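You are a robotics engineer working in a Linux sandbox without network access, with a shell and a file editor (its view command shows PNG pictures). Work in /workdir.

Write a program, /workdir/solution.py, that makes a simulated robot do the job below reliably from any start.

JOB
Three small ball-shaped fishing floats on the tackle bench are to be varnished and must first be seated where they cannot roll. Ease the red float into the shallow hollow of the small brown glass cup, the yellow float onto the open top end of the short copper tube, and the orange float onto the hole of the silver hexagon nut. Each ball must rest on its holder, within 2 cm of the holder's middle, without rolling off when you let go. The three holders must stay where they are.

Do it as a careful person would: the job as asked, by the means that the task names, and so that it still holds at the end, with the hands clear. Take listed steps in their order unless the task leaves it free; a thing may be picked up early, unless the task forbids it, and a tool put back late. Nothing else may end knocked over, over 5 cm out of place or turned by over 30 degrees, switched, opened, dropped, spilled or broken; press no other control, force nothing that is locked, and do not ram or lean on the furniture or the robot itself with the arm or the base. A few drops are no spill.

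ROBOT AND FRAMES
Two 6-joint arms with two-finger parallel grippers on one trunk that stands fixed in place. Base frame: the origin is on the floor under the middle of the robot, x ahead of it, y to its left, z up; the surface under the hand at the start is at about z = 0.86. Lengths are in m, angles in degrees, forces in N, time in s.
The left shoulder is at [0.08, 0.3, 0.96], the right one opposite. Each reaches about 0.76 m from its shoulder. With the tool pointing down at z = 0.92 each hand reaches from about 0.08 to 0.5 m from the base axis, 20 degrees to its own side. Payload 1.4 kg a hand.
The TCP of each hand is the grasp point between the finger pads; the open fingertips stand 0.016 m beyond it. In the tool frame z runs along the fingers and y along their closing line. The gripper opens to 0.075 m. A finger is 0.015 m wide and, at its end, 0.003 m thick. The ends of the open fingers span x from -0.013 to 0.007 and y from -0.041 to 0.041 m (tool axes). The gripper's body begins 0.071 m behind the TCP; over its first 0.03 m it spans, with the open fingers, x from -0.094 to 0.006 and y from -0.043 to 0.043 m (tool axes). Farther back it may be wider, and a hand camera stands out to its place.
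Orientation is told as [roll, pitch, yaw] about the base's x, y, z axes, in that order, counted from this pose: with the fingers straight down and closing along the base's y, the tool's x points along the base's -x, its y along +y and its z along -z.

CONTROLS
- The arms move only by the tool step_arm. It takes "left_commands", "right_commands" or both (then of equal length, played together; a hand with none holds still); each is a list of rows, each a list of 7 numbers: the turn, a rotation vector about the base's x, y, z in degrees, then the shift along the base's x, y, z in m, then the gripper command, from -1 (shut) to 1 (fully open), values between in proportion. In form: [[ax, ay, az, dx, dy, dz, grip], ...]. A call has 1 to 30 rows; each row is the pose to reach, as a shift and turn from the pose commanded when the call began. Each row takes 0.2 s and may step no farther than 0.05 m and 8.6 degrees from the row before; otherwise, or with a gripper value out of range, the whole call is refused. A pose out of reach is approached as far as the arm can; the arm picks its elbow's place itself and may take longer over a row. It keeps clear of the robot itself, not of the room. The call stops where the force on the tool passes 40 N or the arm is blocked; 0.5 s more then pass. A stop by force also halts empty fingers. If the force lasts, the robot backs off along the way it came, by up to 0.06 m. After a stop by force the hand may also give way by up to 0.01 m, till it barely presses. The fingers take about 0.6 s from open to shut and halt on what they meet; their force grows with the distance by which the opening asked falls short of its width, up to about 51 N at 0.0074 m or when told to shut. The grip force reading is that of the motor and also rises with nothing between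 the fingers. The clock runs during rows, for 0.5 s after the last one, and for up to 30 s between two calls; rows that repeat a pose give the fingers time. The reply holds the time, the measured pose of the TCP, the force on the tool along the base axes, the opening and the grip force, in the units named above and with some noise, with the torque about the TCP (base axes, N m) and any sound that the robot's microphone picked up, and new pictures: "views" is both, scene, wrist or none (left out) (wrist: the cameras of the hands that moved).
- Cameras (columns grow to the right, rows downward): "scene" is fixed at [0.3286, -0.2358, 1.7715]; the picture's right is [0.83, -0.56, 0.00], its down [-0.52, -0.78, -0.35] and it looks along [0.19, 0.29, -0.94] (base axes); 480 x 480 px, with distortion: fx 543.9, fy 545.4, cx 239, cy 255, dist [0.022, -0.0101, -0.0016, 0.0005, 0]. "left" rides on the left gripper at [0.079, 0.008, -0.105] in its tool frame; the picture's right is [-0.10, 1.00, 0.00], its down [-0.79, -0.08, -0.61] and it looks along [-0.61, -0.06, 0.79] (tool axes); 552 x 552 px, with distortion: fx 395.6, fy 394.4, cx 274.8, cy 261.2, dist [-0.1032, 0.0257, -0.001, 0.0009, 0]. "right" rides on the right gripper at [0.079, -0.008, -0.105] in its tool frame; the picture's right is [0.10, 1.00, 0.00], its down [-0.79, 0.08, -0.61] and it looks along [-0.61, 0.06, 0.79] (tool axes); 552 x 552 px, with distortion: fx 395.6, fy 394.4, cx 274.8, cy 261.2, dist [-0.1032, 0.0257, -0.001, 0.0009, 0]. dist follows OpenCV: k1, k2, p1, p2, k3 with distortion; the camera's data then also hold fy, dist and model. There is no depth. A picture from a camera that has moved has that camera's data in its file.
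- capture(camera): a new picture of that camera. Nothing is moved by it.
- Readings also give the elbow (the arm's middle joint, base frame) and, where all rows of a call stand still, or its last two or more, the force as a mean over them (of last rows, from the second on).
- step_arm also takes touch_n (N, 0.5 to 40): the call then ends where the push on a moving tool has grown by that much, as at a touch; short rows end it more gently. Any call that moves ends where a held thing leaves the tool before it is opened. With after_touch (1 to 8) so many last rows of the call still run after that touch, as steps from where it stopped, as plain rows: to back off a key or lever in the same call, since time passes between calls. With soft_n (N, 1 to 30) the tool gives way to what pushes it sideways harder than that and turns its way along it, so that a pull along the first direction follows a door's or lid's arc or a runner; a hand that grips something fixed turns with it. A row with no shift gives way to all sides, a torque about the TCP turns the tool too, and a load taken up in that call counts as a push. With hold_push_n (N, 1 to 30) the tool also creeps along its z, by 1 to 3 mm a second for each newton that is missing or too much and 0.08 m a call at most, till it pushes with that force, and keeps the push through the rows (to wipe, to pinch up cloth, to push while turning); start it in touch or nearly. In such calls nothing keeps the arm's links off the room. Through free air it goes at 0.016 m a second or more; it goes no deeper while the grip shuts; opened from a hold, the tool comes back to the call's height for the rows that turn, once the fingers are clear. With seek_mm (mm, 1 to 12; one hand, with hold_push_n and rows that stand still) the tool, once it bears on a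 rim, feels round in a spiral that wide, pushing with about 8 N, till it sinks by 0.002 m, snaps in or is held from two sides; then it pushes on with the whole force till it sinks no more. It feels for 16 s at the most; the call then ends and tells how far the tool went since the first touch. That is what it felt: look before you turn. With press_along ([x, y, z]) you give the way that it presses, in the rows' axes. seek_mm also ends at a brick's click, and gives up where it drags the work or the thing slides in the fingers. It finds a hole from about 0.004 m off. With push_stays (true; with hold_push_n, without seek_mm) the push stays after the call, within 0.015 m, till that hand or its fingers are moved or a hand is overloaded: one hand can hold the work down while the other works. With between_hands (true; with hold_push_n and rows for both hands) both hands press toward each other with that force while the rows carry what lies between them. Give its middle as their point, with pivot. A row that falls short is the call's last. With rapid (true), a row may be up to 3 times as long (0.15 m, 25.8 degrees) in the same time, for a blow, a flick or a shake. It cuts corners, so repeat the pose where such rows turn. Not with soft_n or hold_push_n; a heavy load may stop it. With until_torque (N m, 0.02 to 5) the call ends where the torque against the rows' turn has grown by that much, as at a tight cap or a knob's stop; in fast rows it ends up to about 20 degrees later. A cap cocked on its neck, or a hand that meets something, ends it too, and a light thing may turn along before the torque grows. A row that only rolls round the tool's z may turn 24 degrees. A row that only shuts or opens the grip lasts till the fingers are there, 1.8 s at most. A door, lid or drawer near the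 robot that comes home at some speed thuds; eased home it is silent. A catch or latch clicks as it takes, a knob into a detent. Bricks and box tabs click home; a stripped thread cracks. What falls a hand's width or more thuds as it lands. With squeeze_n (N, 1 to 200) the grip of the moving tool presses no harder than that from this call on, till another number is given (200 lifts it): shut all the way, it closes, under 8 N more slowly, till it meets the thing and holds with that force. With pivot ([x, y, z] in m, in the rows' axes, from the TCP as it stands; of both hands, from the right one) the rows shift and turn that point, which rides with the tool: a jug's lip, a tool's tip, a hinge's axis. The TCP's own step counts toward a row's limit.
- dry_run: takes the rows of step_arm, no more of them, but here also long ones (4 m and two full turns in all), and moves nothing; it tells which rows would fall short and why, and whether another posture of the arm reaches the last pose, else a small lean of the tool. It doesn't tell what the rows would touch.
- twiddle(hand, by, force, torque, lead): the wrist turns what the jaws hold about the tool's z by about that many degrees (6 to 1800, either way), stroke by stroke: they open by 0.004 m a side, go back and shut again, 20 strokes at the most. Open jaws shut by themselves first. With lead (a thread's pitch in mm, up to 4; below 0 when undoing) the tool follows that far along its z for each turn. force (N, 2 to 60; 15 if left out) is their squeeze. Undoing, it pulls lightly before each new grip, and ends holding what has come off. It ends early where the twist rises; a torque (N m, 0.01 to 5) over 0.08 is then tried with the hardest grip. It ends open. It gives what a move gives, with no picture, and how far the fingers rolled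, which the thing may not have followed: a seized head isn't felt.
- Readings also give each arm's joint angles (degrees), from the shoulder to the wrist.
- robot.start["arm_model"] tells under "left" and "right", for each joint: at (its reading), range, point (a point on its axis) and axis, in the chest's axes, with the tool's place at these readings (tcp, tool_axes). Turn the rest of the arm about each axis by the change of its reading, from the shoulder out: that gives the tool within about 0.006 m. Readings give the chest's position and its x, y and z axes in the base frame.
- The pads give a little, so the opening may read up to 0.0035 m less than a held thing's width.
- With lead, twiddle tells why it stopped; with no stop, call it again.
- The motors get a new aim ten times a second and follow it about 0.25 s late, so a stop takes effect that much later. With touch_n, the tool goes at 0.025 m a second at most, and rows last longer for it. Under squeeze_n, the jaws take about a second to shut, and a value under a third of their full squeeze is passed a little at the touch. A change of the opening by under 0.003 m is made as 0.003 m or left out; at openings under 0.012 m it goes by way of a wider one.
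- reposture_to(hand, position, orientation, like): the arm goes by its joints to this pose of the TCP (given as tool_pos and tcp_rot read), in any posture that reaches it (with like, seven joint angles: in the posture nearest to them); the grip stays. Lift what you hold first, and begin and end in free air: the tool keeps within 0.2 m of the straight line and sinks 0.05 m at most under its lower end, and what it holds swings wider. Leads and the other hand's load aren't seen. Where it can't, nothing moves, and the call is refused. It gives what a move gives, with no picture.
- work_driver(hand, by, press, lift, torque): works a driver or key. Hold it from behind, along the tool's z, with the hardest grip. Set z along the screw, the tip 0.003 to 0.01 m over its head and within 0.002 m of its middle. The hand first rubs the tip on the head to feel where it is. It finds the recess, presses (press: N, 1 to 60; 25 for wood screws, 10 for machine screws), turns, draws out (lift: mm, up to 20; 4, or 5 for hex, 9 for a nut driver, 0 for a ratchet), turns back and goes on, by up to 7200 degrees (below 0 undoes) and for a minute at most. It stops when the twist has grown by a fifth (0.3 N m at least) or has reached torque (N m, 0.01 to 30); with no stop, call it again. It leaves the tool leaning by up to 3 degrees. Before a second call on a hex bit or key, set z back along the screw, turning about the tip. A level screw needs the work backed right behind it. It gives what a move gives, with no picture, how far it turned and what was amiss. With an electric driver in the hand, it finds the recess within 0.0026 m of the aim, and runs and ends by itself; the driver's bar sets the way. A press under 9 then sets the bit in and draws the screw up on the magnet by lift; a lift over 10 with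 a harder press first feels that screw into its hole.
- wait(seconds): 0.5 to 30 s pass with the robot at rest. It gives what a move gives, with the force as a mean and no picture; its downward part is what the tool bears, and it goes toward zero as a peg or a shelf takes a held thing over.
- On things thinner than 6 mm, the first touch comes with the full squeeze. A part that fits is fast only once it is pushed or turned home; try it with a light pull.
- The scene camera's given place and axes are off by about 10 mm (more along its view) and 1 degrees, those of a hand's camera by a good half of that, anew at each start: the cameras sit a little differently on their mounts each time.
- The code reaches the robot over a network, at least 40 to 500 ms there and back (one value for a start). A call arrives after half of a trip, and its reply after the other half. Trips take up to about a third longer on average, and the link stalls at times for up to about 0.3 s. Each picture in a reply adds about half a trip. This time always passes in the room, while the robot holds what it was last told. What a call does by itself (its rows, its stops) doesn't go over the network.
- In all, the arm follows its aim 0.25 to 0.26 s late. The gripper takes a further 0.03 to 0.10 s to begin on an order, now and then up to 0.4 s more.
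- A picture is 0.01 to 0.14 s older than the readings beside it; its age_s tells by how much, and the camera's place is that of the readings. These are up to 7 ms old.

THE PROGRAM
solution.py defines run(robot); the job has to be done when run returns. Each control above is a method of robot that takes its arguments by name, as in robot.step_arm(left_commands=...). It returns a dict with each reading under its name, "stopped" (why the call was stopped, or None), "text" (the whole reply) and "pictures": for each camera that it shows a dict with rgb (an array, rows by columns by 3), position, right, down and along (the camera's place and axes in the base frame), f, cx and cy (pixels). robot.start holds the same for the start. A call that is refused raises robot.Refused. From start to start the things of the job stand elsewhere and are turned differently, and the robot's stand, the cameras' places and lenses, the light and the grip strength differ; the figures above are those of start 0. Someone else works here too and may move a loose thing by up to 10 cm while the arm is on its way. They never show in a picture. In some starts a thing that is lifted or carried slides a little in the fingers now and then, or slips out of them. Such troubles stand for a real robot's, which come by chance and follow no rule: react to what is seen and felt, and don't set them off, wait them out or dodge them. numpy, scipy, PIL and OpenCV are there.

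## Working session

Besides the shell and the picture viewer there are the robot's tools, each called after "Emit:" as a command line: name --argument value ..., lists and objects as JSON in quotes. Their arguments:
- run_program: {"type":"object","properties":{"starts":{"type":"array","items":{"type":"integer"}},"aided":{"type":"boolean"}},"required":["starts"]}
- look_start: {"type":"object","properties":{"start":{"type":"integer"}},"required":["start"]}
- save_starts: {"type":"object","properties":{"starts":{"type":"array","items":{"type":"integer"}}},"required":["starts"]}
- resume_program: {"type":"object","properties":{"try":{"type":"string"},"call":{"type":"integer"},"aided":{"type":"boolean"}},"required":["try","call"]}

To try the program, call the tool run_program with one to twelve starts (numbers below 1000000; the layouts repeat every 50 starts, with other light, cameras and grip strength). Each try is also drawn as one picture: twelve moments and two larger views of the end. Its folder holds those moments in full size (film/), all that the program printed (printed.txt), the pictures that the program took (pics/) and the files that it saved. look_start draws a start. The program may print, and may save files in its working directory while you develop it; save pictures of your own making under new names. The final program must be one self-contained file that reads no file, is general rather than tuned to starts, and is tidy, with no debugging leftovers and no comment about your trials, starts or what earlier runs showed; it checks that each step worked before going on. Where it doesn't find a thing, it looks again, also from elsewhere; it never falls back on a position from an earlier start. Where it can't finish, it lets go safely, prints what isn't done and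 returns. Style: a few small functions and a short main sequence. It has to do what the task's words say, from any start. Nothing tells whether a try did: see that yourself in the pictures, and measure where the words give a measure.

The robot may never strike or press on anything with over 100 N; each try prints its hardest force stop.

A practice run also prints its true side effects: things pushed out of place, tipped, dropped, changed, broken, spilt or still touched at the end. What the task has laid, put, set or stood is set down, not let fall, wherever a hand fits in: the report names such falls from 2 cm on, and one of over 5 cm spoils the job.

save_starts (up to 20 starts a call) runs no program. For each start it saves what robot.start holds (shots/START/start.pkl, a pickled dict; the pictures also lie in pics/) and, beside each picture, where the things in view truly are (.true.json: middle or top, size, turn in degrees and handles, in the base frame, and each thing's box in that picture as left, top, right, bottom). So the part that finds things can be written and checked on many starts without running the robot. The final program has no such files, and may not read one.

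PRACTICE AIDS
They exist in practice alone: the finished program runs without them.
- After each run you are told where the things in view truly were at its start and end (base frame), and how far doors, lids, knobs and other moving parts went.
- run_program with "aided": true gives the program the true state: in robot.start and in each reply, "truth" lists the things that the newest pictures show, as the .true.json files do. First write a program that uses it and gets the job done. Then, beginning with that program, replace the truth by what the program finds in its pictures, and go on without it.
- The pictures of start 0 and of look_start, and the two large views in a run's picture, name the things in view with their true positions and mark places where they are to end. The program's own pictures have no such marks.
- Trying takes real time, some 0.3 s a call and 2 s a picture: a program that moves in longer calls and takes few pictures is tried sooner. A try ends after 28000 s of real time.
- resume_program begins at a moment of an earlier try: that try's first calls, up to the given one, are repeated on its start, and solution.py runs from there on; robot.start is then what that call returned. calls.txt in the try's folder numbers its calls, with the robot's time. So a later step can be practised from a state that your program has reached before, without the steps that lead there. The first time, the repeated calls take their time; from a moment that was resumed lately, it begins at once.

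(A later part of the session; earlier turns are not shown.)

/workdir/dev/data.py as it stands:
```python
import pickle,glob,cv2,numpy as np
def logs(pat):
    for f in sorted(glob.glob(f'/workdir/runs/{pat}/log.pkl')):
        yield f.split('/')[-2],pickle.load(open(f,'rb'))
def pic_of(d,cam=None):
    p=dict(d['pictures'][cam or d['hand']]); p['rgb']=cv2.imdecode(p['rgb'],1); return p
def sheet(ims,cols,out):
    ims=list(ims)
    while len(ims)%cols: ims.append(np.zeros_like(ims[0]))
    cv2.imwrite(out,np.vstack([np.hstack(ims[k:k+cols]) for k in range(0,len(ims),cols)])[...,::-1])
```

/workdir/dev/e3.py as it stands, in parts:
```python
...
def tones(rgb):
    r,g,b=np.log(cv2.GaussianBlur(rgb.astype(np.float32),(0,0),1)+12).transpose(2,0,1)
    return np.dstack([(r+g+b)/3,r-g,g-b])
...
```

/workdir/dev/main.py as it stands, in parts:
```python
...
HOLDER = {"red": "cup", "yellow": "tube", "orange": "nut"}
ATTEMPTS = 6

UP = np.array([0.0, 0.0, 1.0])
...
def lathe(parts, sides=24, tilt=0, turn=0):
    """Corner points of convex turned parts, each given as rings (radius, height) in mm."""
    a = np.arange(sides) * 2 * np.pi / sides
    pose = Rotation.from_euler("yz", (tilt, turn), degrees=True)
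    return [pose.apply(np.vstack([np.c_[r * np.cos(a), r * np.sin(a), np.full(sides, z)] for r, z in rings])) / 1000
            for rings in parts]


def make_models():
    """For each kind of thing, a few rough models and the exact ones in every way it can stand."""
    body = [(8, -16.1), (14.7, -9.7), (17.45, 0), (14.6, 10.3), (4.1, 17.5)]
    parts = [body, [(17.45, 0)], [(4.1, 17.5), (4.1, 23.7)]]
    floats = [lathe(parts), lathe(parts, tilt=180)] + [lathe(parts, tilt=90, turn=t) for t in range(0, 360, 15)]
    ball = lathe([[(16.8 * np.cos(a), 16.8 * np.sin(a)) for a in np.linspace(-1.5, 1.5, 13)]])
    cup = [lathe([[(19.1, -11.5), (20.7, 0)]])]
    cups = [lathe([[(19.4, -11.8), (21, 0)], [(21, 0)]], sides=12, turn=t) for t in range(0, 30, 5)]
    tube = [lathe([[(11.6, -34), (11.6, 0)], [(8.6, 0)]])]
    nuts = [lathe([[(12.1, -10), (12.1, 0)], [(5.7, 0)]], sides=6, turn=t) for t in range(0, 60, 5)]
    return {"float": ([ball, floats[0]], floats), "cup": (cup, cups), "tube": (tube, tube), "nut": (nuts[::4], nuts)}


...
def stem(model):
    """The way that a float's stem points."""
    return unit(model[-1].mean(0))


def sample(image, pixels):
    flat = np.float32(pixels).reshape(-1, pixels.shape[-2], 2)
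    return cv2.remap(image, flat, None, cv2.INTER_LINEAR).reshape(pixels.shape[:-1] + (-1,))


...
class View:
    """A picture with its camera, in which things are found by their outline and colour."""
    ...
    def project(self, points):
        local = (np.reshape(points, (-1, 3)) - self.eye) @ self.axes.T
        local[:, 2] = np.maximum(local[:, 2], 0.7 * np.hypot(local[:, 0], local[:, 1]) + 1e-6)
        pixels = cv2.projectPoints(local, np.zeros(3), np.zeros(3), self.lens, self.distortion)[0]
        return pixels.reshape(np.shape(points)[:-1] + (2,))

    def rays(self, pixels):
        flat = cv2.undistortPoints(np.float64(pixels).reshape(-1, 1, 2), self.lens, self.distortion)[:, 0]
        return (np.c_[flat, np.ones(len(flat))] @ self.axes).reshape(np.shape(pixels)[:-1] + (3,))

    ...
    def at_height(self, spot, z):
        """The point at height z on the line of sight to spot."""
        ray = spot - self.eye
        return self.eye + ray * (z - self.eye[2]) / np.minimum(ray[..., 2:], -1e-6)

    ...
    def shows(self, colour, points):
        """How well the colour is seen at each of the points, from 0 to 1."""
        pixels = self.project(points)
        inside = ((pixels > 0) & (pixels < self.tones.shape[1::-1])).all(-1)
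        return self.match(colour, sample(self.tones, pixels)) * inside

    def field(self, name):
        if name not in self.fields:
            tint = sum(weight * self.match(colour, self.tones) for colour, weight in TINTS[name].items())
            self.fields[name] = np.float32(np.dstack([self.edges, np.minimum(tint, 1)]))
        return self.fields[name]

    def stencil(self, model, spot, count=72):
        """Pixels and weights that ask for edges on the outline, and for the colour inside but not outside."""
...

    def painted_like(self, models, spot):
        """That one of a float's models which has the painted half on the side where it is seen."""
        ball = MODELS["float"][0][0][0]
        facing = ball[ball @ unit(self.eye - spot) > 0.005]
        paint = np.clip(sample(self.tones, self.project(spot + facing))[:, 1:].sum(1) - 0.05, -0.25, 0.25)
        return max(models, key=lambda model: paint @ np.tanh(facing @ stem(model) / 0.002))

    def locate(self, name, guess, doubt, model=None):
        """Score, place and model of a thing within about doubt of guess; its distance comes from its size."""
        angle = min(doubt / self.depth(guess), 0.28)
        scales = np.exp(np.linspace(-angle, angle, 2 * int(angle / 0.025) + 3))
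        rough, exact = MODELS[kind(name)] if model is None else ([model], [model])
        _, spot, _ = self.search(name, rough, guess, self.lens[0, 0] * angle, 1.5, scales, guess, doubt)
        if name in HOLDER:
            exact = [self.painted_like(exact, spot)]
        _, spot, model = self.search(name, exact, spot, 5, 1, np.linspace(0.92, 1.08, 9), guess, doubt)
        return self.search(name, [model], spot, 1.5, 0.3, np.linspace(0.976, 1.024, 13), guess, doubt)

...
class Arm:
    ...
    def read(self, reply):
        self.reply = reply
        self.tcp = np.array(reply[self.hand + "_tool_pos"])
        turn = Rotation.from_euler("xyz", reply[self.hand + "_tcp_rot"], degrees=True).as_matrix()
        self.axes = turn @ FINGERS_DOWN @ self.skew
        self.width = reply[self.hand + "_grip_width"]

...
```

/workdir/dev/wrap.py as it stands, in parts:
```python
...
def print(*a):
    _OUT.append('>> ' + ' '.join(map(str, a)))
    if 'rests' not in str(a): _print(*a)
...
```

View /workdir/dev/v.png

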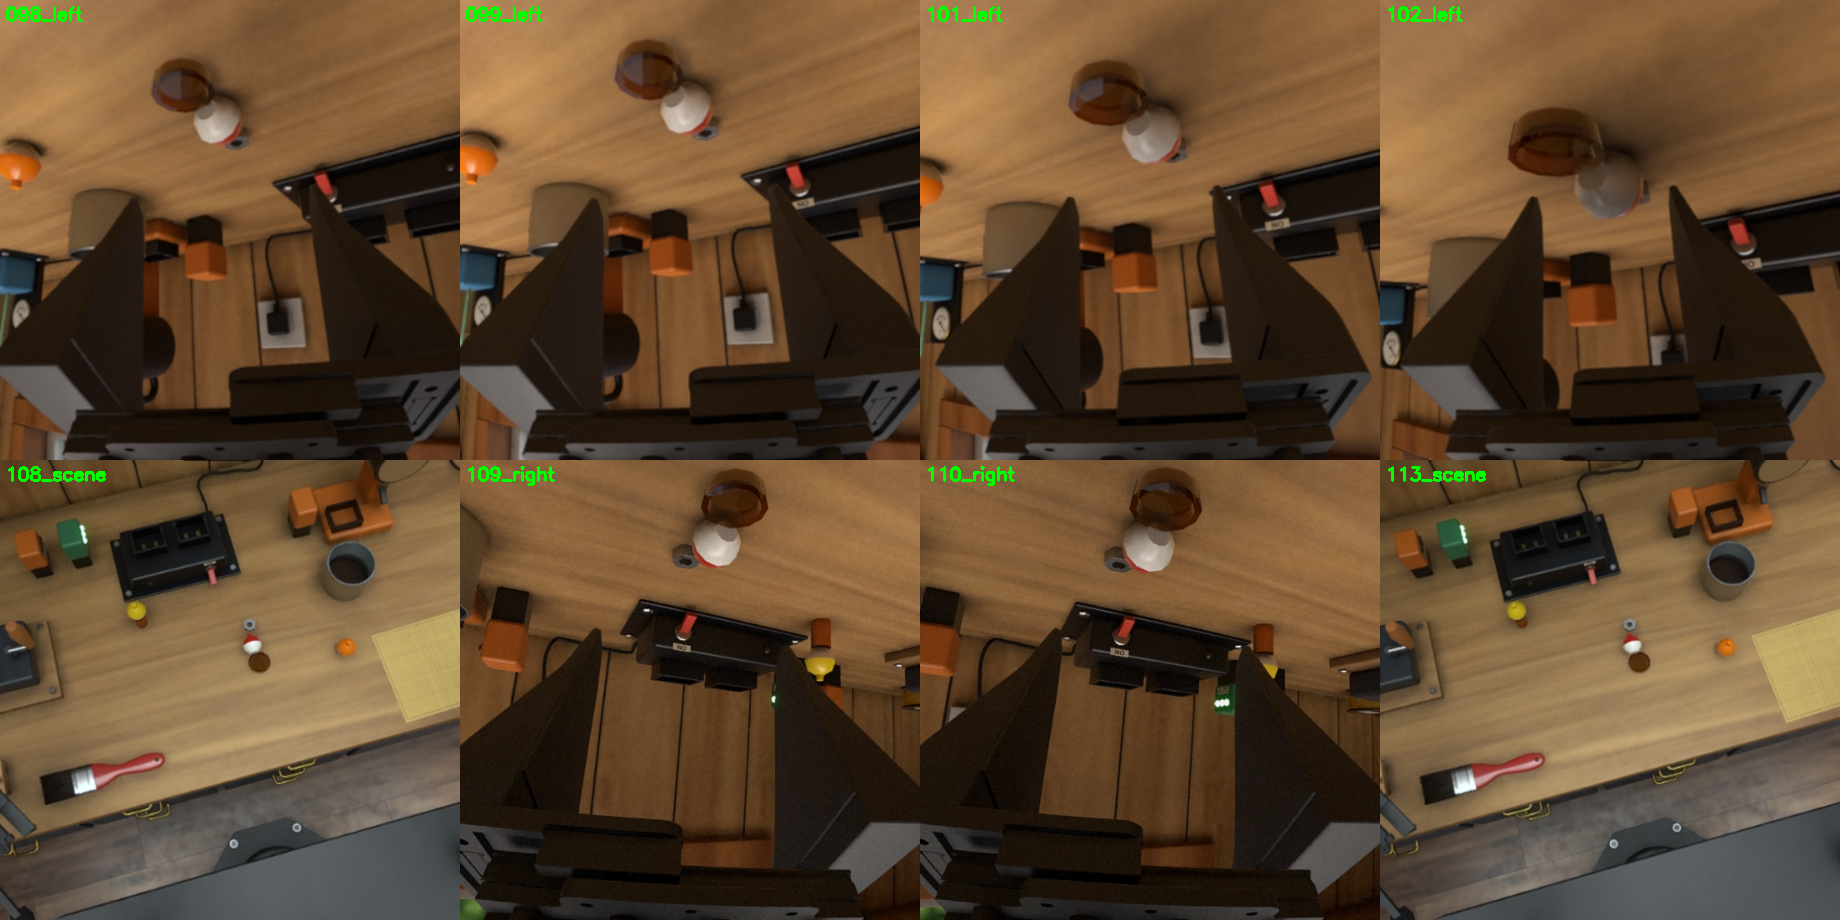

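Emit:
save_starts --starts '[20,21,22,23,24,25,26,27,28,29,30,31,32,33,34,35,36,37,38,39]'

```text
shots/20: start.pkl, pics/000_scene.true.json, pics/000_right.true.json, pics/000_left.true.json
shots/21: start.pkl, pics/000_scene.true.json, pics/000_right.true.json, pics/000_left.true.json
shots/22: start.pkl, pics/000_scene.true.json, pics/000_right.true.json, pics/000_left.true.json
shots/23: start.pkl, pics/000_scene.true.json, pics/000_right.true.json, pics/000_left.true.json
shots/24: start.pkl, pics/000_scene.true.json, pics/000_right.true.json, pics/000_left.true.json
shots/25: start.pkl, pics/000_scene.true.json, pics/000_right.true.json, pics/000_left.true.json
shots/26: start.pkl, pics/000_scene.true.json, pics/000_right.true.json, pics/000_left.true.json
shots/27: start.pkl, pics/000_scene.true.json, pics/000_right.true.json, pics/000_left.true.json
shots/28: start.pkl, pics/000_scene.true.json, pics/000_right.true.json, pics/000_left.true.json
shots/29: start.pkl, pics/000_scene.true.json, pics/000_right.true.json, pics/000_left.true.json
shots/30: start.pkl, pics/000_scene.true.json, pics/000_right.true.json, pics/000_left.true.json
shots/31: start.pkl, pics/000_scene.true.json, pics/000_right.true.json, pics/000_left.true.json
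shots/32: start.pkl, pics/000_scene.true.json, pics/000_right.true.json, pics/000_left.true.json
shots/33: start.pkl, pics/000_scene.true.json, pics/000_right.true.json, pics/000_left.true.json
shots/34: start.pkl, pics/000_scene.true.json, pics/000_right.true.json, pics/000_left.true.json
shots/35: start.pkl, pics/000_scene.true.json, pics/000_right.true.json, pics/000_left.true.json
shots/36: start.pkl, pics/000_scene.true.json, pics/000_right.true.json, pics/000_left.true.json
shots/37: start.pkl, pics/000_scene.true.json, pics/000_right.true.json, pics/000_left.true.json
shots/38: start.pkl, pics/000_scene.true.json, pics/000_right.true.json, pics/000_left.true.json
shots/39: start.pkl, pics/000_scene.true.json, pics/000_right.true.json, pics/000_left.true.json
```

```bash
cd /workdir/dev && export OMP_NUM_THREADS=1 OPENBLAS_NUM_THREADS=1 && cat > r37.py <<'EOF'
from main import *
import json,data
def load(n,run='023_start37'):
    p=json.load(open(f'../runs/{run}/pics/{n}.json')); p['rgb']=cv2.imread(f'../runs/{run}/pics/{n}.png')[...,::-1].copy(); return p
ims=[]
for n,px in [('098_left',(261,143)),('099_left',(271,130)),('101_left',(278,162)),('102_left',(273,221)),('109_right',(307,101)),('110_right',(274,104))]:
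    p=load(n); v=View(p)
    g=v.at_height(v.eye+v.rays(np.array([px],float))[0],0.876)
    im=p['rgb'].copy()
    for doubt in (0.055,0.015):
        s,spot,m=v.locate('red',g,doubt)
        pix,w=v.stencil(m,spot); f=sample(v.field('red'),np.float32(pix)[None])[0]*w.reshape(-1,3)
        print(n,doubt,round(s,2),spot.round(3),g.round(3),stem(m).round(2),'edge %.2f tint %.2f'%(f[:72].sum(),f[72:].sum()),'tone',v.tones[px[1],px[0]].round(2))
    for q in pix[:72]: cv2.circle(im,tuple(int(x) for x in q),1,(0,255,0),-1)
    ims.append(cv2.resize(im[px[1]-100:px[1]+100,px[0]-100:px[0]+100],(500,500)))
data.sheet(ims,3,'v.png')
EOF
python r37.py
```

```text
098_left 0.055 1.36 [ 0.564 -0.046  0.874] [ 0.557 -0.041  0.876] [ 0. -0. -1.] edge 0.68 tint 0.69 tone [ 0.42 -0.22 -0.34]
098_left 0.015 1.34 [ 0.559 -0.043  0.877] [ 0.557 -0.041  0.876] [ 0. -0. -1.] edge 0.66 tint 0.69 tone [ 0.42 -0.22 -0.34]
099_left 0.055 1.32 [ 0.561 -0.045  0.875] [ 0.558 -0.042  0.876] [ 0. -0. -1.] edge 0.64 tint 0.68 tone [ 0.4  -0.22 -0.34]
099_left 0.015 1.31 [ 0.558 -0.043  0.877] [ 0.558 -0.042  0.876] [ 0. -0. -1.] edge 0.64 tint 0.67 tone [ 0.4  -0.22 -0.34]
101_left 0.055 1.21 [ 0.546 -0.036  0.885] [ 0.561 -0.043  0.876] [ 0. -0. -1.] edge 0.59 tint 0.65 tone [ 0.2  -0.19 -0.31]
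101_left 0.015 1.17 [ 0.562 -0.046  0.875] [ 0.561 -0.043  0.876] [ 0. -0. -1.] edge 0.58 tint 0.61 tone [ 0.2  -0.19 -0.31]
102_left 0.055 1.4 [ 0.574 -0.051  0.877] [ 0.565 -0.045  0.876] [ 0.87 -0.5   0.  ] edge 0.78 tint 0.63 tone [-0.15 -0.11 -0.24]
102_left 0.015 1.36 [ 0.564 -0.046  0.879] [ 0.565 -0.045  0.876] [ 0.87 -0.5   0.  ] edge 0.77 tint 0.60 tone [-0.15 -0.11 -0.24]
109_right 0.055 1.19 [ 0.542 -0.032  0.863] [ 0.529 -0.038  0.876] [ 0. -0. -1.] edge 0.71 tint 0.51 tone [ 0.56 -0.24 -0.36]
109_right 0.015 1.17 [ 0.531 -0.038  0.873] [ 0.529 -0.038  0.876] [ 0. -0. -1.] edge 0.70 tint 0.49 tone [ 0.56 -0.24 -0.36]
110_right 0.055 1.2 [ 0.54  -0.034  0.868] [ 0.528 -0.038  0.876] [ 0. -0. -1.] edge 0.67 tint 0.56 tone [ 0.54 -0.24 -0.35]
110_right 0.015 1.16 [ 0.531 -0.037  0.873] [ 0.528 -0.038  0.876] [ 0. -0. -1.] edge 0.66 tint 0.53 tone [ 0.54 -0.24 -0.35]
```

View /workdir/dev/v.png

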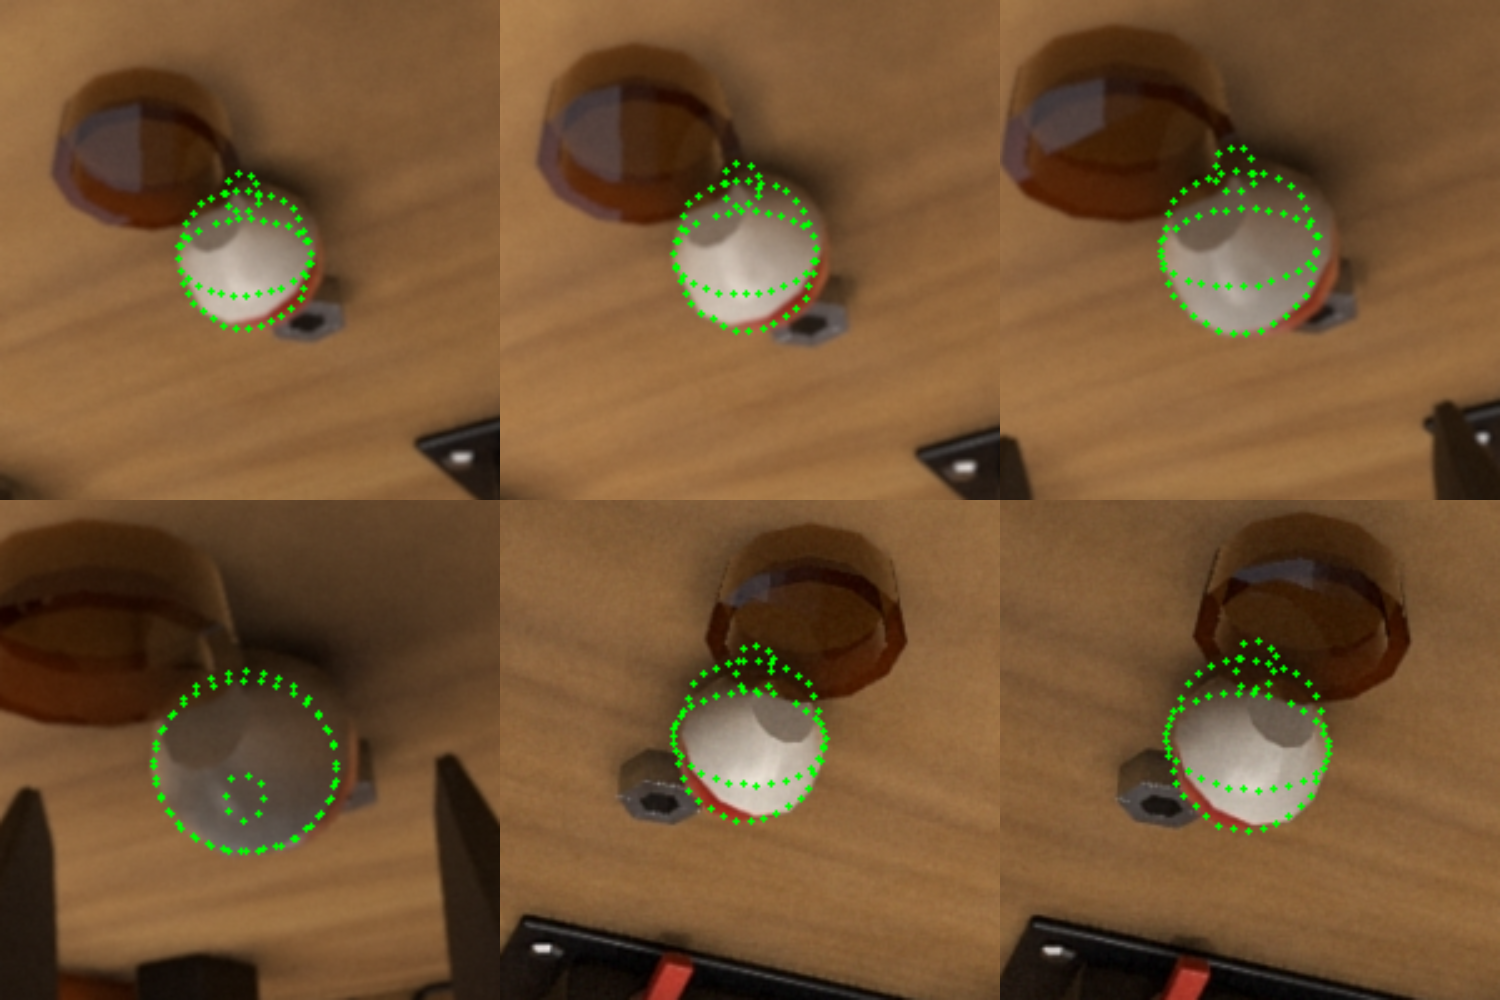

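```bash
cd /workdir/dev && export OMP_NUM_THREADS=1 OPENBLAS_NUM_THREADS=1 && ls -d ../runs/*/log.pkl | sed 's/.*runs\///;s/_start.*//' | uniq -c | tr '\n' ' '; python - <<'EOF'
import data,numpy as np,collections
n=0
for name,L in data.logs('0*'):
    c=collections.Counter(); ex=[]
    for k,(t,d) in enumerate(L):
        for nt in d.get('notes',[]):
            if nt[0]=='loc' and nt[1] in('red','yellow','orange') and len(nt)>8:
                s=nt[8][-1].mean(0); s=s/np.linalg.norm(s)
                if s[2]<0.7 and ('stand_off' in t or 'pick_up/close_in' in t) and d.get('state',{}).get('colour') is None: ex.append((k,nt[1],round(float(nt[2]),2),s.round(1).tolist()))
    if ex: print(name,len(ex),ex[:2])
EOF
```

```text
      1 002       3 005       9 006       4 007       1 011       8 012       2 013      11 014       1 015       6 016      10 017       4 018       5 019       3 020       2 021       2 024 013_start3 12 [(45, 'yellow', 1.32, [-0.7, -0.7, 0.0]), (46, 'yellow', 1.56, [-0.7, -0.7, 0.0])]
014_start10 6 [(75, 'orange', 1.72, [-0.7, -0.7, 0.0]), (76, 'orange', 1.79, [-0.7, -0.7, 0.0])]
014_start18 6 [(41, 'yellow', 1.56, [0.0, 1.0, 0.0]), (42, 'yellow', 1.63, [0.0, 1.0, 0.0])]
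016_start17 2 [(6, 'red', 1.53, [-0.9, 0.5, 0.0]), (28, 'yellow', 1.35, [-0.7, 0.7, 0.0])]
018_start112 1 [(11, 'red', 0.08, [-0.3, 1.0, 0.0])]
024_start37 8 [(97, 'red', 1.84, [0.0, -0.0, -1.0]), (98, 'red', 1.84, [0.0, -0.0, -1.0])]
```

```bash
cd /workdir/dev && export OMP_NUM_THREADS=1 OPENBLAS_NUM_THREADS=1 && cp main.py cand.py && python - <<'EOF'
s=open('cand.py').read()
s=s.replace('''    floats = [lathe(parts), lathe(parts, tilt=180)] + [lathe(parts, tilt=90, turn=t) for t in range(0, 360, 15)]
''','''    floats = [lathe(parts)] + [lathe(parts, 24, tilt, t) for tilt in (75, 105, 135) for t in range(0, 360, 15)]
''')
s=s.replace('''        """That one of a float's models which has the painted half on the side where it is seen."""''','''        """Those of a float's models which best have the painted half on the side where it is seen."""''')
s=s.replace('''        return max(models, key=lambda model: paint @ np.tanh(facing @ stem(model) / 0.002))''','''        return sorted(models, key=lambda model: -paint @ np.tanh(facing @ stem(model) / 0.002))[:K]''')
s=s.replace('''            exact = [self.painted_like(exact, spot)]''','''            exact = self.painted_like(exact, spot)''')
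s=s.replace('ATTEMPTS = 6','ATTEMPTS = 6\nK = 8')
open('cand.py','w').write(s)
EOF
cat > ly.py <<'EOF'
import main,cand,data,json,cv2,sys,numpy as np
from r37l import load
cases=[]
for n,px in [('098_left',(261,143)),('101_left',(278,162)),('102_left',(273,221)),('109_right',(307,101)),('110_right',(274,104))]:
    p=load(n); v=main.View(p); cases.append((n,p,None,'red',v.at_height(v.eye+v.rays(np.array([px],float))[0],0.876),0.055))
for run,ks in [('013_start3',(45,46,47)),('014_start10',(75,76,77)),('014_start18',(41,42,43)),('016_start17',(6,28)),('024_start37',(97,98,99))]:
    L=next(data.logs(run))[1]
    for k in ks:
        nt=next(x for x in L[k][1]['notes'] if x[0]=='loc'); cases.append((f'{run}:{k}',data.pic_of(L[k][1]),nt,nt[1],nt[6],nt[7]))
ims=[]
for n,p,nt,name,g,doubt in cases:
    out=[]
    for M in (main,cand):
        v=M.View(p)
        if nt: v.eye,v.axes=nt[4],nt[5]
        s,spot,m=v.locate(name,g,doubt); out.append('%.2f %s %s'%(s,spot.round(3),M.stem(m).round(2)))
    print(n,name,' | '.join(out))
    pix,w=v.stencil(m,spot); im=np.pad(p['rgb'],((70,70),(70,70),(0,0))); c=v.project(spot).astype(int)+70
    im=cv2.resize(im[c[1]-70:c[1]+70,c[0]-70:c[0]+70],(350,350))
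    for q in pix[:72]: cv2.circle(im,tuple(int(x) for x in (q+70-c+70.5)*2.5),1,(0,255,0),-1)
    ims.append(im)
data.sheet(ims,5,'v.png')
EOF
sed -n 1,4p r37.py > r37l.py; python ly.py
```

```text
098_left red 1.36 [ 0.564 -0.046  0.874] [ 0. -0. -1.] | 1.74 [ 0.574 -0.053  0.865] [ 0.84 -0.48 -0.26]
101_left red 1.21 [ 0.546 -0.036  0.885] [ 0. -0. -1.] | 1.66 [ 0.546 -0.036  0.885] [ 0.35 -0.61 -0.71]
102_left red 1.40 [ 0.574 -0.051  0.877] [ 0.87 -0.5   0.  ] | 1.40 [ 0.556 -0.042  0.881] [ 0.93 -0.25 -0.26]
109_right red 1.19 [ 0.542 -0.032  0.863] [ 0. -0. -1.] | 1.59 [ 0.538 -0.035  0.868] [ 0.68  0.18 -0.71]
110_right red 1.20 [ 0.54  -0.034  0.868] [ 0. -0. -1.] | 1.64 [ 0.548 -0.03   0.861] [ 0.93  0.25 -0.26]
013_start3:45 yellow 1.32 [ 0.455 -0.009  0.88 ] [-0.71 -0.71  0.  ] | 1.40 [ 0.459 -0.015  0.878] [-0.48 -0.84 -0.26]
013_start3:46 yellow 1.56 [ 0.456 -0.005  0.883] [-0.71 -0.71  0.  ] | 1.26 [ 0.457 -0.007  0.882] [-0.71  0.   -0.71]
013_start3:47 yellow 1.46 [ 0.455 -0.006  0.882] [-0.71 -0.71  0.  ] | 1.25 [ 0.456 -0.007  0.881] [-0.71  0.   -0.71]
014_start10:75 orange 1.72 [ 0.454 -0.197  0.856] [-0.71 -0.71  0.  ] | 1.72 [ 0.45  -0.198  0.859] [-0.93 -0.25  0.26]
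014_start10:76 orange 1.79 [ 0.447 -0.2    0.86 ] [-0.71 -0.71  0.  ] | 1.82 [ 0.447 -0.2    0.858] [-0.68 -0.68  0.26]
014_start10:77 orange 1.37 [ 0.451 -0.199  0.859] [-0. -0.  1.] | 1.96 [ 0.451 -0.199  0.859] [-0.68 -0.68  0.26]
014_start18:41 yellow 1.56 [0.521 0.031 0.867] [0. 1. 0.] | 1.67 [0.521 0.031 0.867] [-0.18  0.68 -0.71]
014_start18:42 yellow 1.63 [0.522 0.032 0.865] [0. 1. 0.] | 1.81 [0.519 0.033 0.868] [ 0.25  0.93 -0.26]
014_start18:43 yellow 1.69 [0.522 0.033 0.866] [0. 1. 0.] | 1.79 [0.52  0.034 0.867] [ 0.25  0.93 -0.26]
016_start17:6 red 1.53 [ 0.563 -0.219  0.879] [-0.87  0.5   0.  ] | 1.83 [ 0.557 -0.215  0.88 ] [-0. -0.  1.]
016_start17:28 yellow 1.35 [ 0.483 -0.041  0.896] [-0.71  0.71  0.  ] | 1.48 [ 0.478 -0.036  0.898] [-0. -0.  1.]
024_start37:97 red 1.84 [ 0.548 -0.028  0.872] [ 0. -0. -1.] | 1.87 [ 0.551 -0.026  0.871] [ 0.61  0.35 -0.71]
024_start37:98 red 1.84 [ 0.548 -0.028  0.874] [ 0. -0. -1.] | 1.90 [ 0.55  -0.027  0.872] [ 0.61  0.35 -0.71]
024_start37:99 red 1.72 [ 0.547 -0.029  0.874] [ 0. -0. -1.] | 1.82 [ 0.551 -0.027  0.872] [ 0.61  0.35 -0.71]
```

View /workdir/dev/v.png

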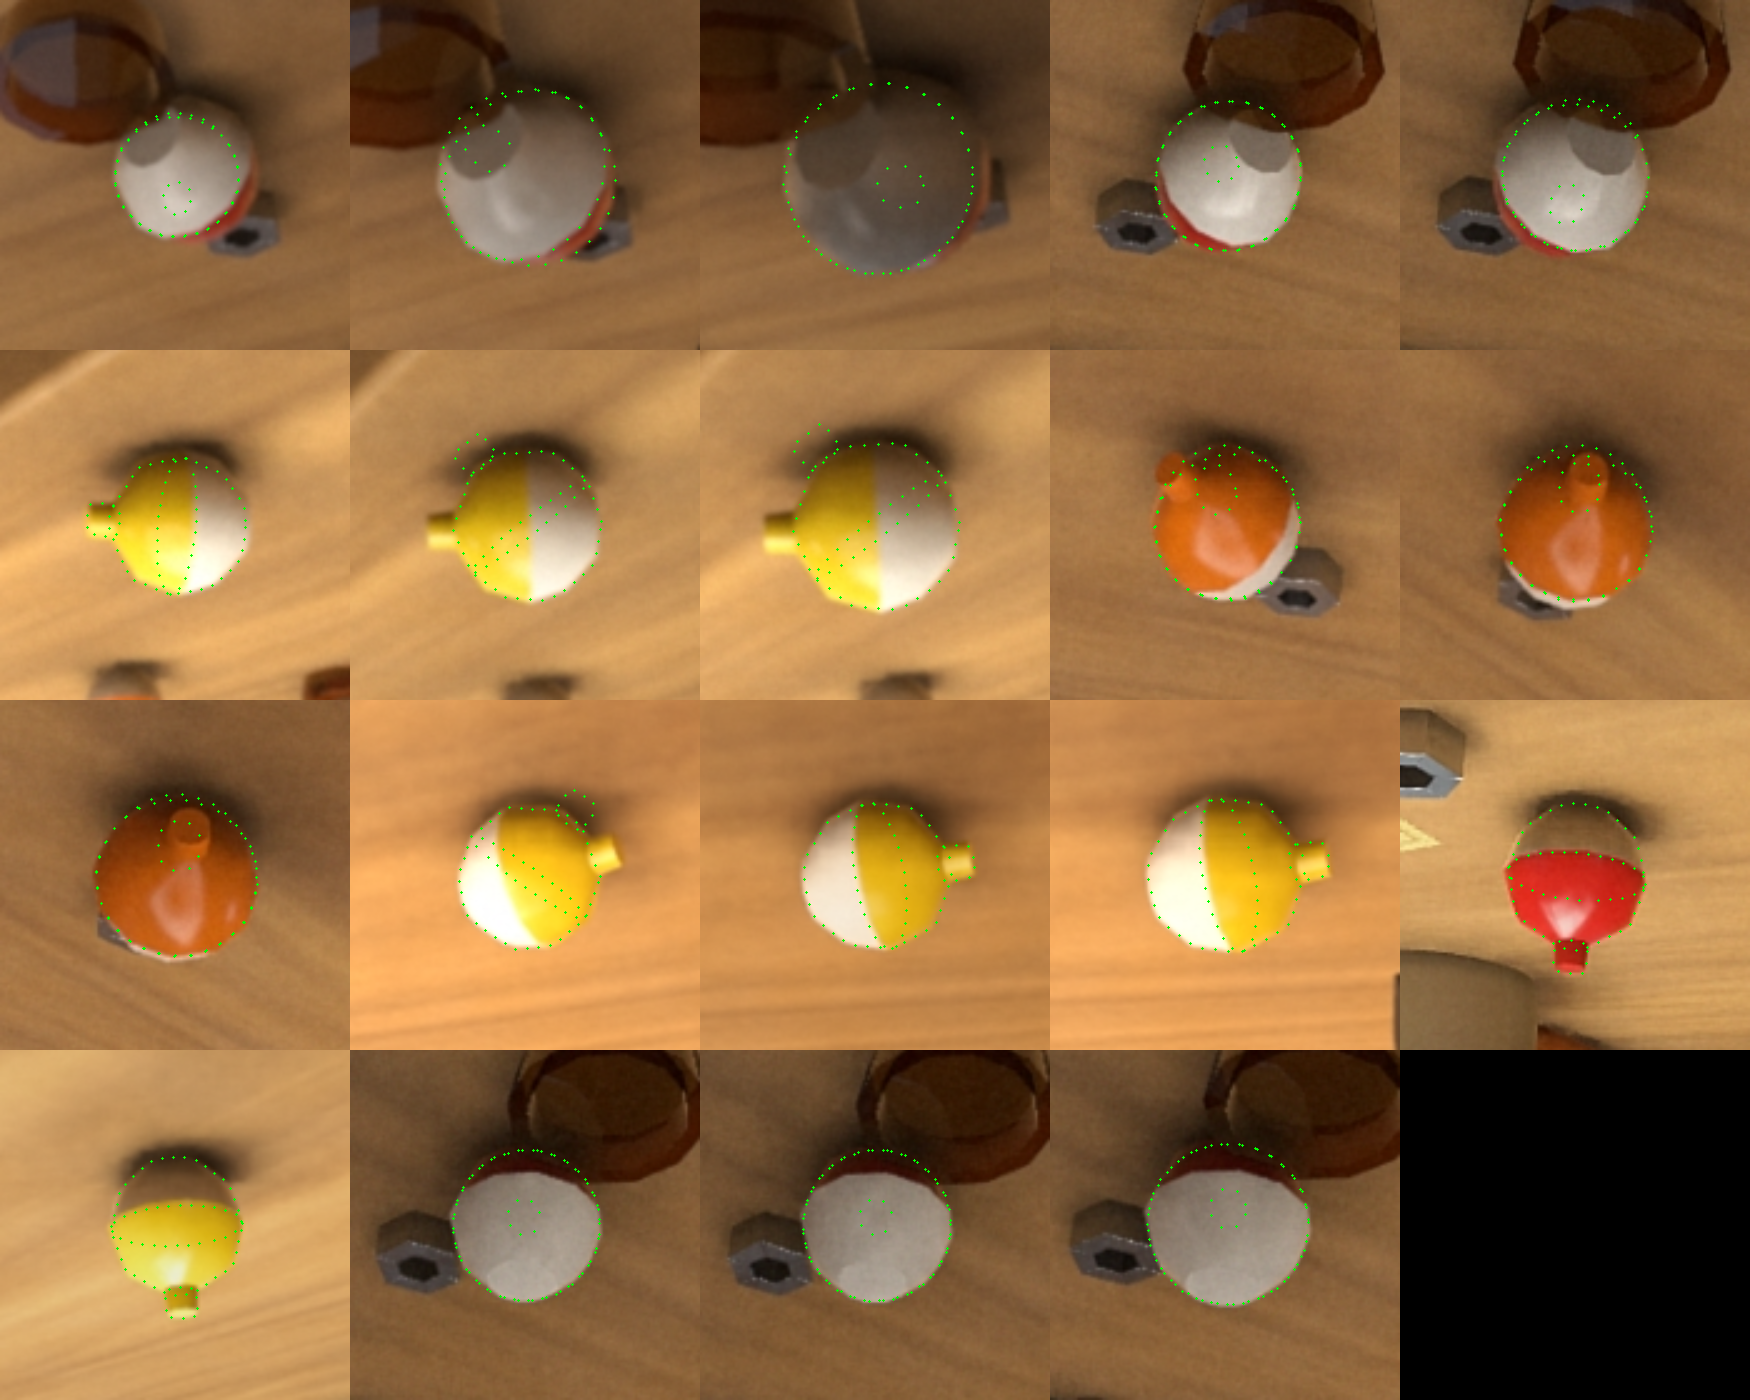

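```bash
cd /workdir/dev && export OMP_NUM_THREADS=1 OPENBLAS_NUM_THREADS=1 && for K in 14 24; do sed -i "s/^K = .*/K = $K/" cand.py; echo K $K; python ly.py | cut -d'|' -f2 | paste -sd' ' | fold -w 200; done
cat > up.py <<'EOF'
import main,cand,data,cv2,sys,numpy as np,time,glob,pickle
from multiprocessing import Pool
def one(f):
    cv2.setNumThreads(1)
    L=pickle.load(open(f,'rb')); out=[]
    for k,(t,d) in enumerate(L):
        if t!='stand_off' or not d.get('notes'): continue
        nt=next(x for x in d['notes'] if x[0]=='loc')
        if nt[2]<1.0: continue
        row=[f.split('/')[-2],k,nt[1]]
        for M,K in ((main,0),(cand,8),(cand,14),(cand,24)):
            cand.K=K
            v=M.View(data.pic_of(d)); v.eye,v.axes=nt[4],nt[5]; t0=time.time()
            s,spot,m=v.locate(nt[1],nt[6],nt[7]); row.append((s,spot,M.stem(m),time.time()-t0))
        out.append(row)
    return out
if __name__=='__main__':
    R=sum(Pool(2).map(one,sorted(glob.glob('../runs/01[6-9]*/log.pkl')+glob.glob('../runs/02*/log.pkl'))),[])
    print(len(R),[sum(r[j][2][2]>0.99 for r in R) for j in range(3,7)],[round(np.mean([r[j][3] for r in R]),2) for j in range(3,7)])
    for r in R:
        if any(x[2][2]<0.99 for x in r[3:]): print(r[:3],[(round(float(x[0]),2),x[2].round(1).tolist()) for x in r[3:]])
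EOF
timeout 550 python up.py
```

```text
K 14
 1.74 [ 0.574 -0.053  0.865] [ 0.84 -0.48 -0.26]  1.66 [ 0.546 -0.036  0.885] [ 0.35 -0.61 -0.71]  1.40 [ 0.556 -0.042  0.881] [ 0.93 -0.25 -0.26]  1.59 [ 0.551 -0.027  0.857] [ 0.93  0.25 -0.26]  1.6
4 [ 0.548 -0.03   0.861] [ 0.93  0.25 -0.26]  1.40 [ 0.459 -0.015  0.878] [-0.48 -0.84 -0.26]  1.36 [ 0.455 -0.005  0.883] [-0.93  0.25 -0.26]  1.36 [ 0.455 -0.006  0.882] [-0.93  0.25 -0.26]  1.72 [ 
0.45  -0.198  0.859] [-0.93 -0.25  0.26]  1.82 [ 0.447 -0.2    0.858] [-0.68 -0.68  0.26]  1.96 [ 0.451 -0.199  0.859] [-0.68 -0.68  0.26]  1.67 [0.521 0.031 0.867] [-0.18  0.68 -0.71]  1.81 [0.519 0.
033 0.868] [ 0.25  0.93 -0.26]  1.79 [0.52  0.034 0.867] [ 0.25  0.93 -0.26]  1.83 [ 0.557 -0.215  0.88 ] [-0. -0.  1.]  1.48 [ 0.478 -0.036  0.898] [-0. -0.  1.]  1.86 [ 0.562 -0.02   0.863] [ 0.84  
0.48 -0.26]  1.90 [ 0.55  -0.027  0.872] [ 0.61  0.35 -0.71]  1.82 [ 0.551 -0.027  0.872] [ 0.61  0.35 -0.71]
K 24
 1.74 [ 0.574 -0.053  0.865] [ 0.84 -0.48 -0.26]  1.66 [ 0.546 -0.036  0.885] [ 0.35 -0.61 -0.71]  1.40 [ 0.556 -0.042  0.881] [ 0.93 -0.25 -0.26]  1.59 [ 0.551 -0.027  0.857] [ 0.93  0.25 -0.26]  1.6
4 [ 0.548 -0.03   0.861] [ 0.93  0.25 -0.26]  1.47 [ 0.453 -0.009  0.881] [ 0.25 -0.93 -0.26]  1.58 [ 0.455 -0.005  0.882] [ 0.18 -0.68 -0.71]  1.55 [ 0.455 -0.006  0.882] [ 0.18 -0.68 -0.71]  1.72 [ 
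0.45  -0.198  0.859] [-0.93 -0.25  0.26]  1.82 [ 0.447 -0.2    0.858] [-0.68 -0.68  0.26]  1.96 [ 0.451 -0.199  0.859] [-0.68 -0.68  0.26]  1.69 [0.52  0.031 0.867] [ 0.84  0.48 -0.26]  1.81 [0.519 0.
033 0.868] [ 0.25  0.93 -0.26]  1.79 [0.52  0.034 0.867] [ 0.25  0.93 -0.26]  1.83 [ 0.557 -0.215  0.88 ] [-0. -0.  1.]  1.48 [ 0.478 -0.036  0.898] [-0. -0.  1.]  1.86 [ 0.562 -0.02   0.863] [ 0.84  
0.48 -0.26]  1.90 [ 0.55  -0.027  0.872] [ 0.61  0.35 -0.71]  1.82 [ 0.551 -0.027  0.872] [ 0.61  0.35 -0.71]
Still running in the background as job /tmp/bash_jobs.1000/d6bc33f6c6da (pid 9151).
```

```bash
sleep 45; cat /tmp/bash_jobs.1000/d6bc33f6c6da/stdout | tail -n +10; cat /tmp/bash_jobs.1000/d6bc33f6c6da/rc; nproc; uptime
```

```text
0.45  -0.198  0.859] [-0.93 -0.25  0.26]  1.82 [ 0.447 -0.2    0.858] [-0.68 -0.68  0.26]  1.96 [ 0.451 -0.199  0.859] [-0.68 -0.68  0.26]  1.69 [0.52  0.031 0.867] [ 0.84  0.48 -0.26]  1.81 [0.519 0.
033 0.868] [ 0.25  0.93 -0.26]  1.79 [0.52  0.034 0.867] [ 0.25  0.93 -0.26]  1.83 [ 0.557 -0.215  0.88 ] [-0. -0.  1.]  1.48 [ 0.478 -0.036  0.898] [-0. -0.  1.]  1.86 [ 0.562 -0.02   0.863] [ 0.84  
0.48 -0.26]  1.90 [ 0.55  -0.027  0.872] [ 0.61  0.35 -0.71]  1.82 [ 0.551 -0.027  0.872] [ 0.61  0.35 -0.71]
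218 [np.int64(214), np.int64(216), np.int64(216), np.int64(216)] [np.float64(1.05), np.float64(1.06), np.float64(1.07), np.float64(1.09)]
['016_start17', 6, 'red'] [(1.53, [-0.9, 0.5, 0.0]), (1.83, [-0.0, -0.0, 1.0]), (1.83, [-0.0, -0.0, 1.0]), (1.83, [-0.0, -0.0, 1.0])]
['016_start17', 28, 'yellow'] [(1.35, [-0.7, 0.7, 0.0]), (1.48, [-0.0, -0.0, 1.0]), (1.48, [-0.0, -0.0, 1.0]), (1.48, [-0.0, -0.0, 1.0])]
['024_start37', 97, 'red'] [(1.84, [0.0, -0.0, -1.0]), (1.87, [0.6, 0.4, -0.7]), (1.86, [0.8, 0.5, -0.3]), (1.86, [0.8, 0.5, -0.3])]
['024_start37', 98, 'red'] [(1.84, [0.0, -0.0, -1.0]), (1.9, [0.6, 0.4, -0.7]), (1.9, [0.6, 0.4, -0.7]), (1.9, [0.6, 0.4, -0.7])]
0
2
 03:21:56 up 16:20,  0 users,  load average: 0.47, 1.22, 0.88
```

```bash
cd /workdir/dev && export OMP_NUM_THREADS=1 OPENBLAS_NUM_THREADS=1 && python - <<'EOF'
s=open('cand.py').read()
s=s.replace('''        paint = np.clip(sample(self.tones, self.project(spot + facing))[:, 1:].sum(1) - 0.05, -0.25, 0.25)
''','''        paint = self.shows(name, spot + facing) - 0.6 * self.shows("pale", spot + facing) - 0.4
''').replace('def painted_like(self, models, spot)','def painted_like(self, name, models, spot)').replace('self.painted_like(exact, spot)','self.painted_like(name, exact, spot)').replace('K = 24','K = 6')
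open('cand.py','w').write(s)
EOF
python ly.py
```

```text
098_left red 1.36 [ 0.564 -0.046  0.874] [ 0. -0. -1.] | 1.74 [ 0.574 -0.053  0.865] [ 0.84 -0.48 -0.26]
101_left red 1.21 [ 0.546 -0.036  0.885] [ 0. -0. -1.] | 1.63 [ 0.545 -0.035  0.886] [ 0.84 -0.48 -0.26]
102_left red 1.40 [ 0.574 -0.051  0.877] [ 0.87 -0.5   0.  ] | 1.40 [ 0.556 -0.042  0.881] [ 0.93 -0.25 -0.26]
109_right red 1.19 [ 0.542 -0.032  0.863] [ 0. -0. -1.] | 1.59 [ 0.538 -0.035  0.868] [ 0.68  0.18 -0.71]
110_right red 1.20 [ 0.54  -0.034  0.868] [ 0. -0. -1.] | 1.64 [ 0.548 -0.03   0.861] [ 0.93  0.25 -0.26]
013_start3:45 yellow 1.32 [ 0.455 -0.009  0.88 ] [-0.71 -0.71  0.  ] | 1.40 [ 0.459 -0.015  0.878] [-0.48 -0.84 -0.26]
013_start3:46 yellow 1.56 [ 0.456 -0.005  0.883] [-0.71 -0.71  0.  ] | 1.33 [ 0.457 -0.007  0.882] [-0.5  -0.5  -0.71]
013_start3:47 yellow 1.46 [ 0.455 -0.006  0.882] [-0.71 -0.71  0.  ] | 1.24 [ 0.455 -0.007  0.882] [-0.5  -0.5  -0.71]
014_start10:75 orange 1.72 [ 0.454 -0.197  0.856] [-0.71 -0.71  0.  ] | 1.25 [ 0.451 -0.198  0.858] [-0.68 -0.68 -0.26]
014_start10:76 orange 1.79 [ 0.447 -0.2    0.86 ] [-0.71 -0.71  0.  ] | 1.54 [ 0.445 -0.202  0.862] [-0.68 -0.68 -0.26]
014_start10:77 orange 1.37 [ 0.451 -0.199  0.859] [-0. -0.  1.] | 1.96 [ 0.451 -0.199  0.859] [-0.68 -0.68  0.26]
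014_start18:41 yellow 1.56 [0.521 0.031 0.867] [0. 1. 0.] | 1.67 [0.521 0.031 0.867] [-0.18  0.68 -0.71]
014_start18:42 yellow 1.63 [0.522 0.032 0.865] [0. 1. 0.] | 1.81 [0.519 0.033 0.868] [ 0.25  0.93 -0.26]
014_start18:43 yellow 1.69 [0.522 0.033 0.866] [0. 1. 0.] | 1.79 [0.52  0.034 0.867] [ 0.25  0.93 -0.26]
016_start17:6 red 1.53 [ 0.563 -0.219  0.879] [-0.87  0.5   0.  ] | 1.83 [ 0.557 -0.215  0.88 ] [-0. -0.  1.]
016_start17:28 yellow 1.35 [ 0.483 -0.041  0.896] [-0.71  0.71  0.  ] | 1.48 [ 0.478 -0.036  0.898] [-0. -0.  1.]
024_start37:97 red 1.84 [ 0.548 -0.028  0.872] [ 0. -0. -1.] | 1.87 [ 0.551 -0.026  0.871] [ 0.61  0.35 -0.71]
024_start37:98 red 1.84 [ 0.548 -0.028  0.874] [ 0. -0. -1.] | 1.90 [ 0.55  -0.027  0.872] [ 0.61  0.35 -0.71]
024_start37:99 red 1.72 [ 0.547 -0.029  0.874] [ 0. -0. -1.] | 1.82 [ 0.551 -0.027  0.872] [ 0.61  0.35 -0.71]
```

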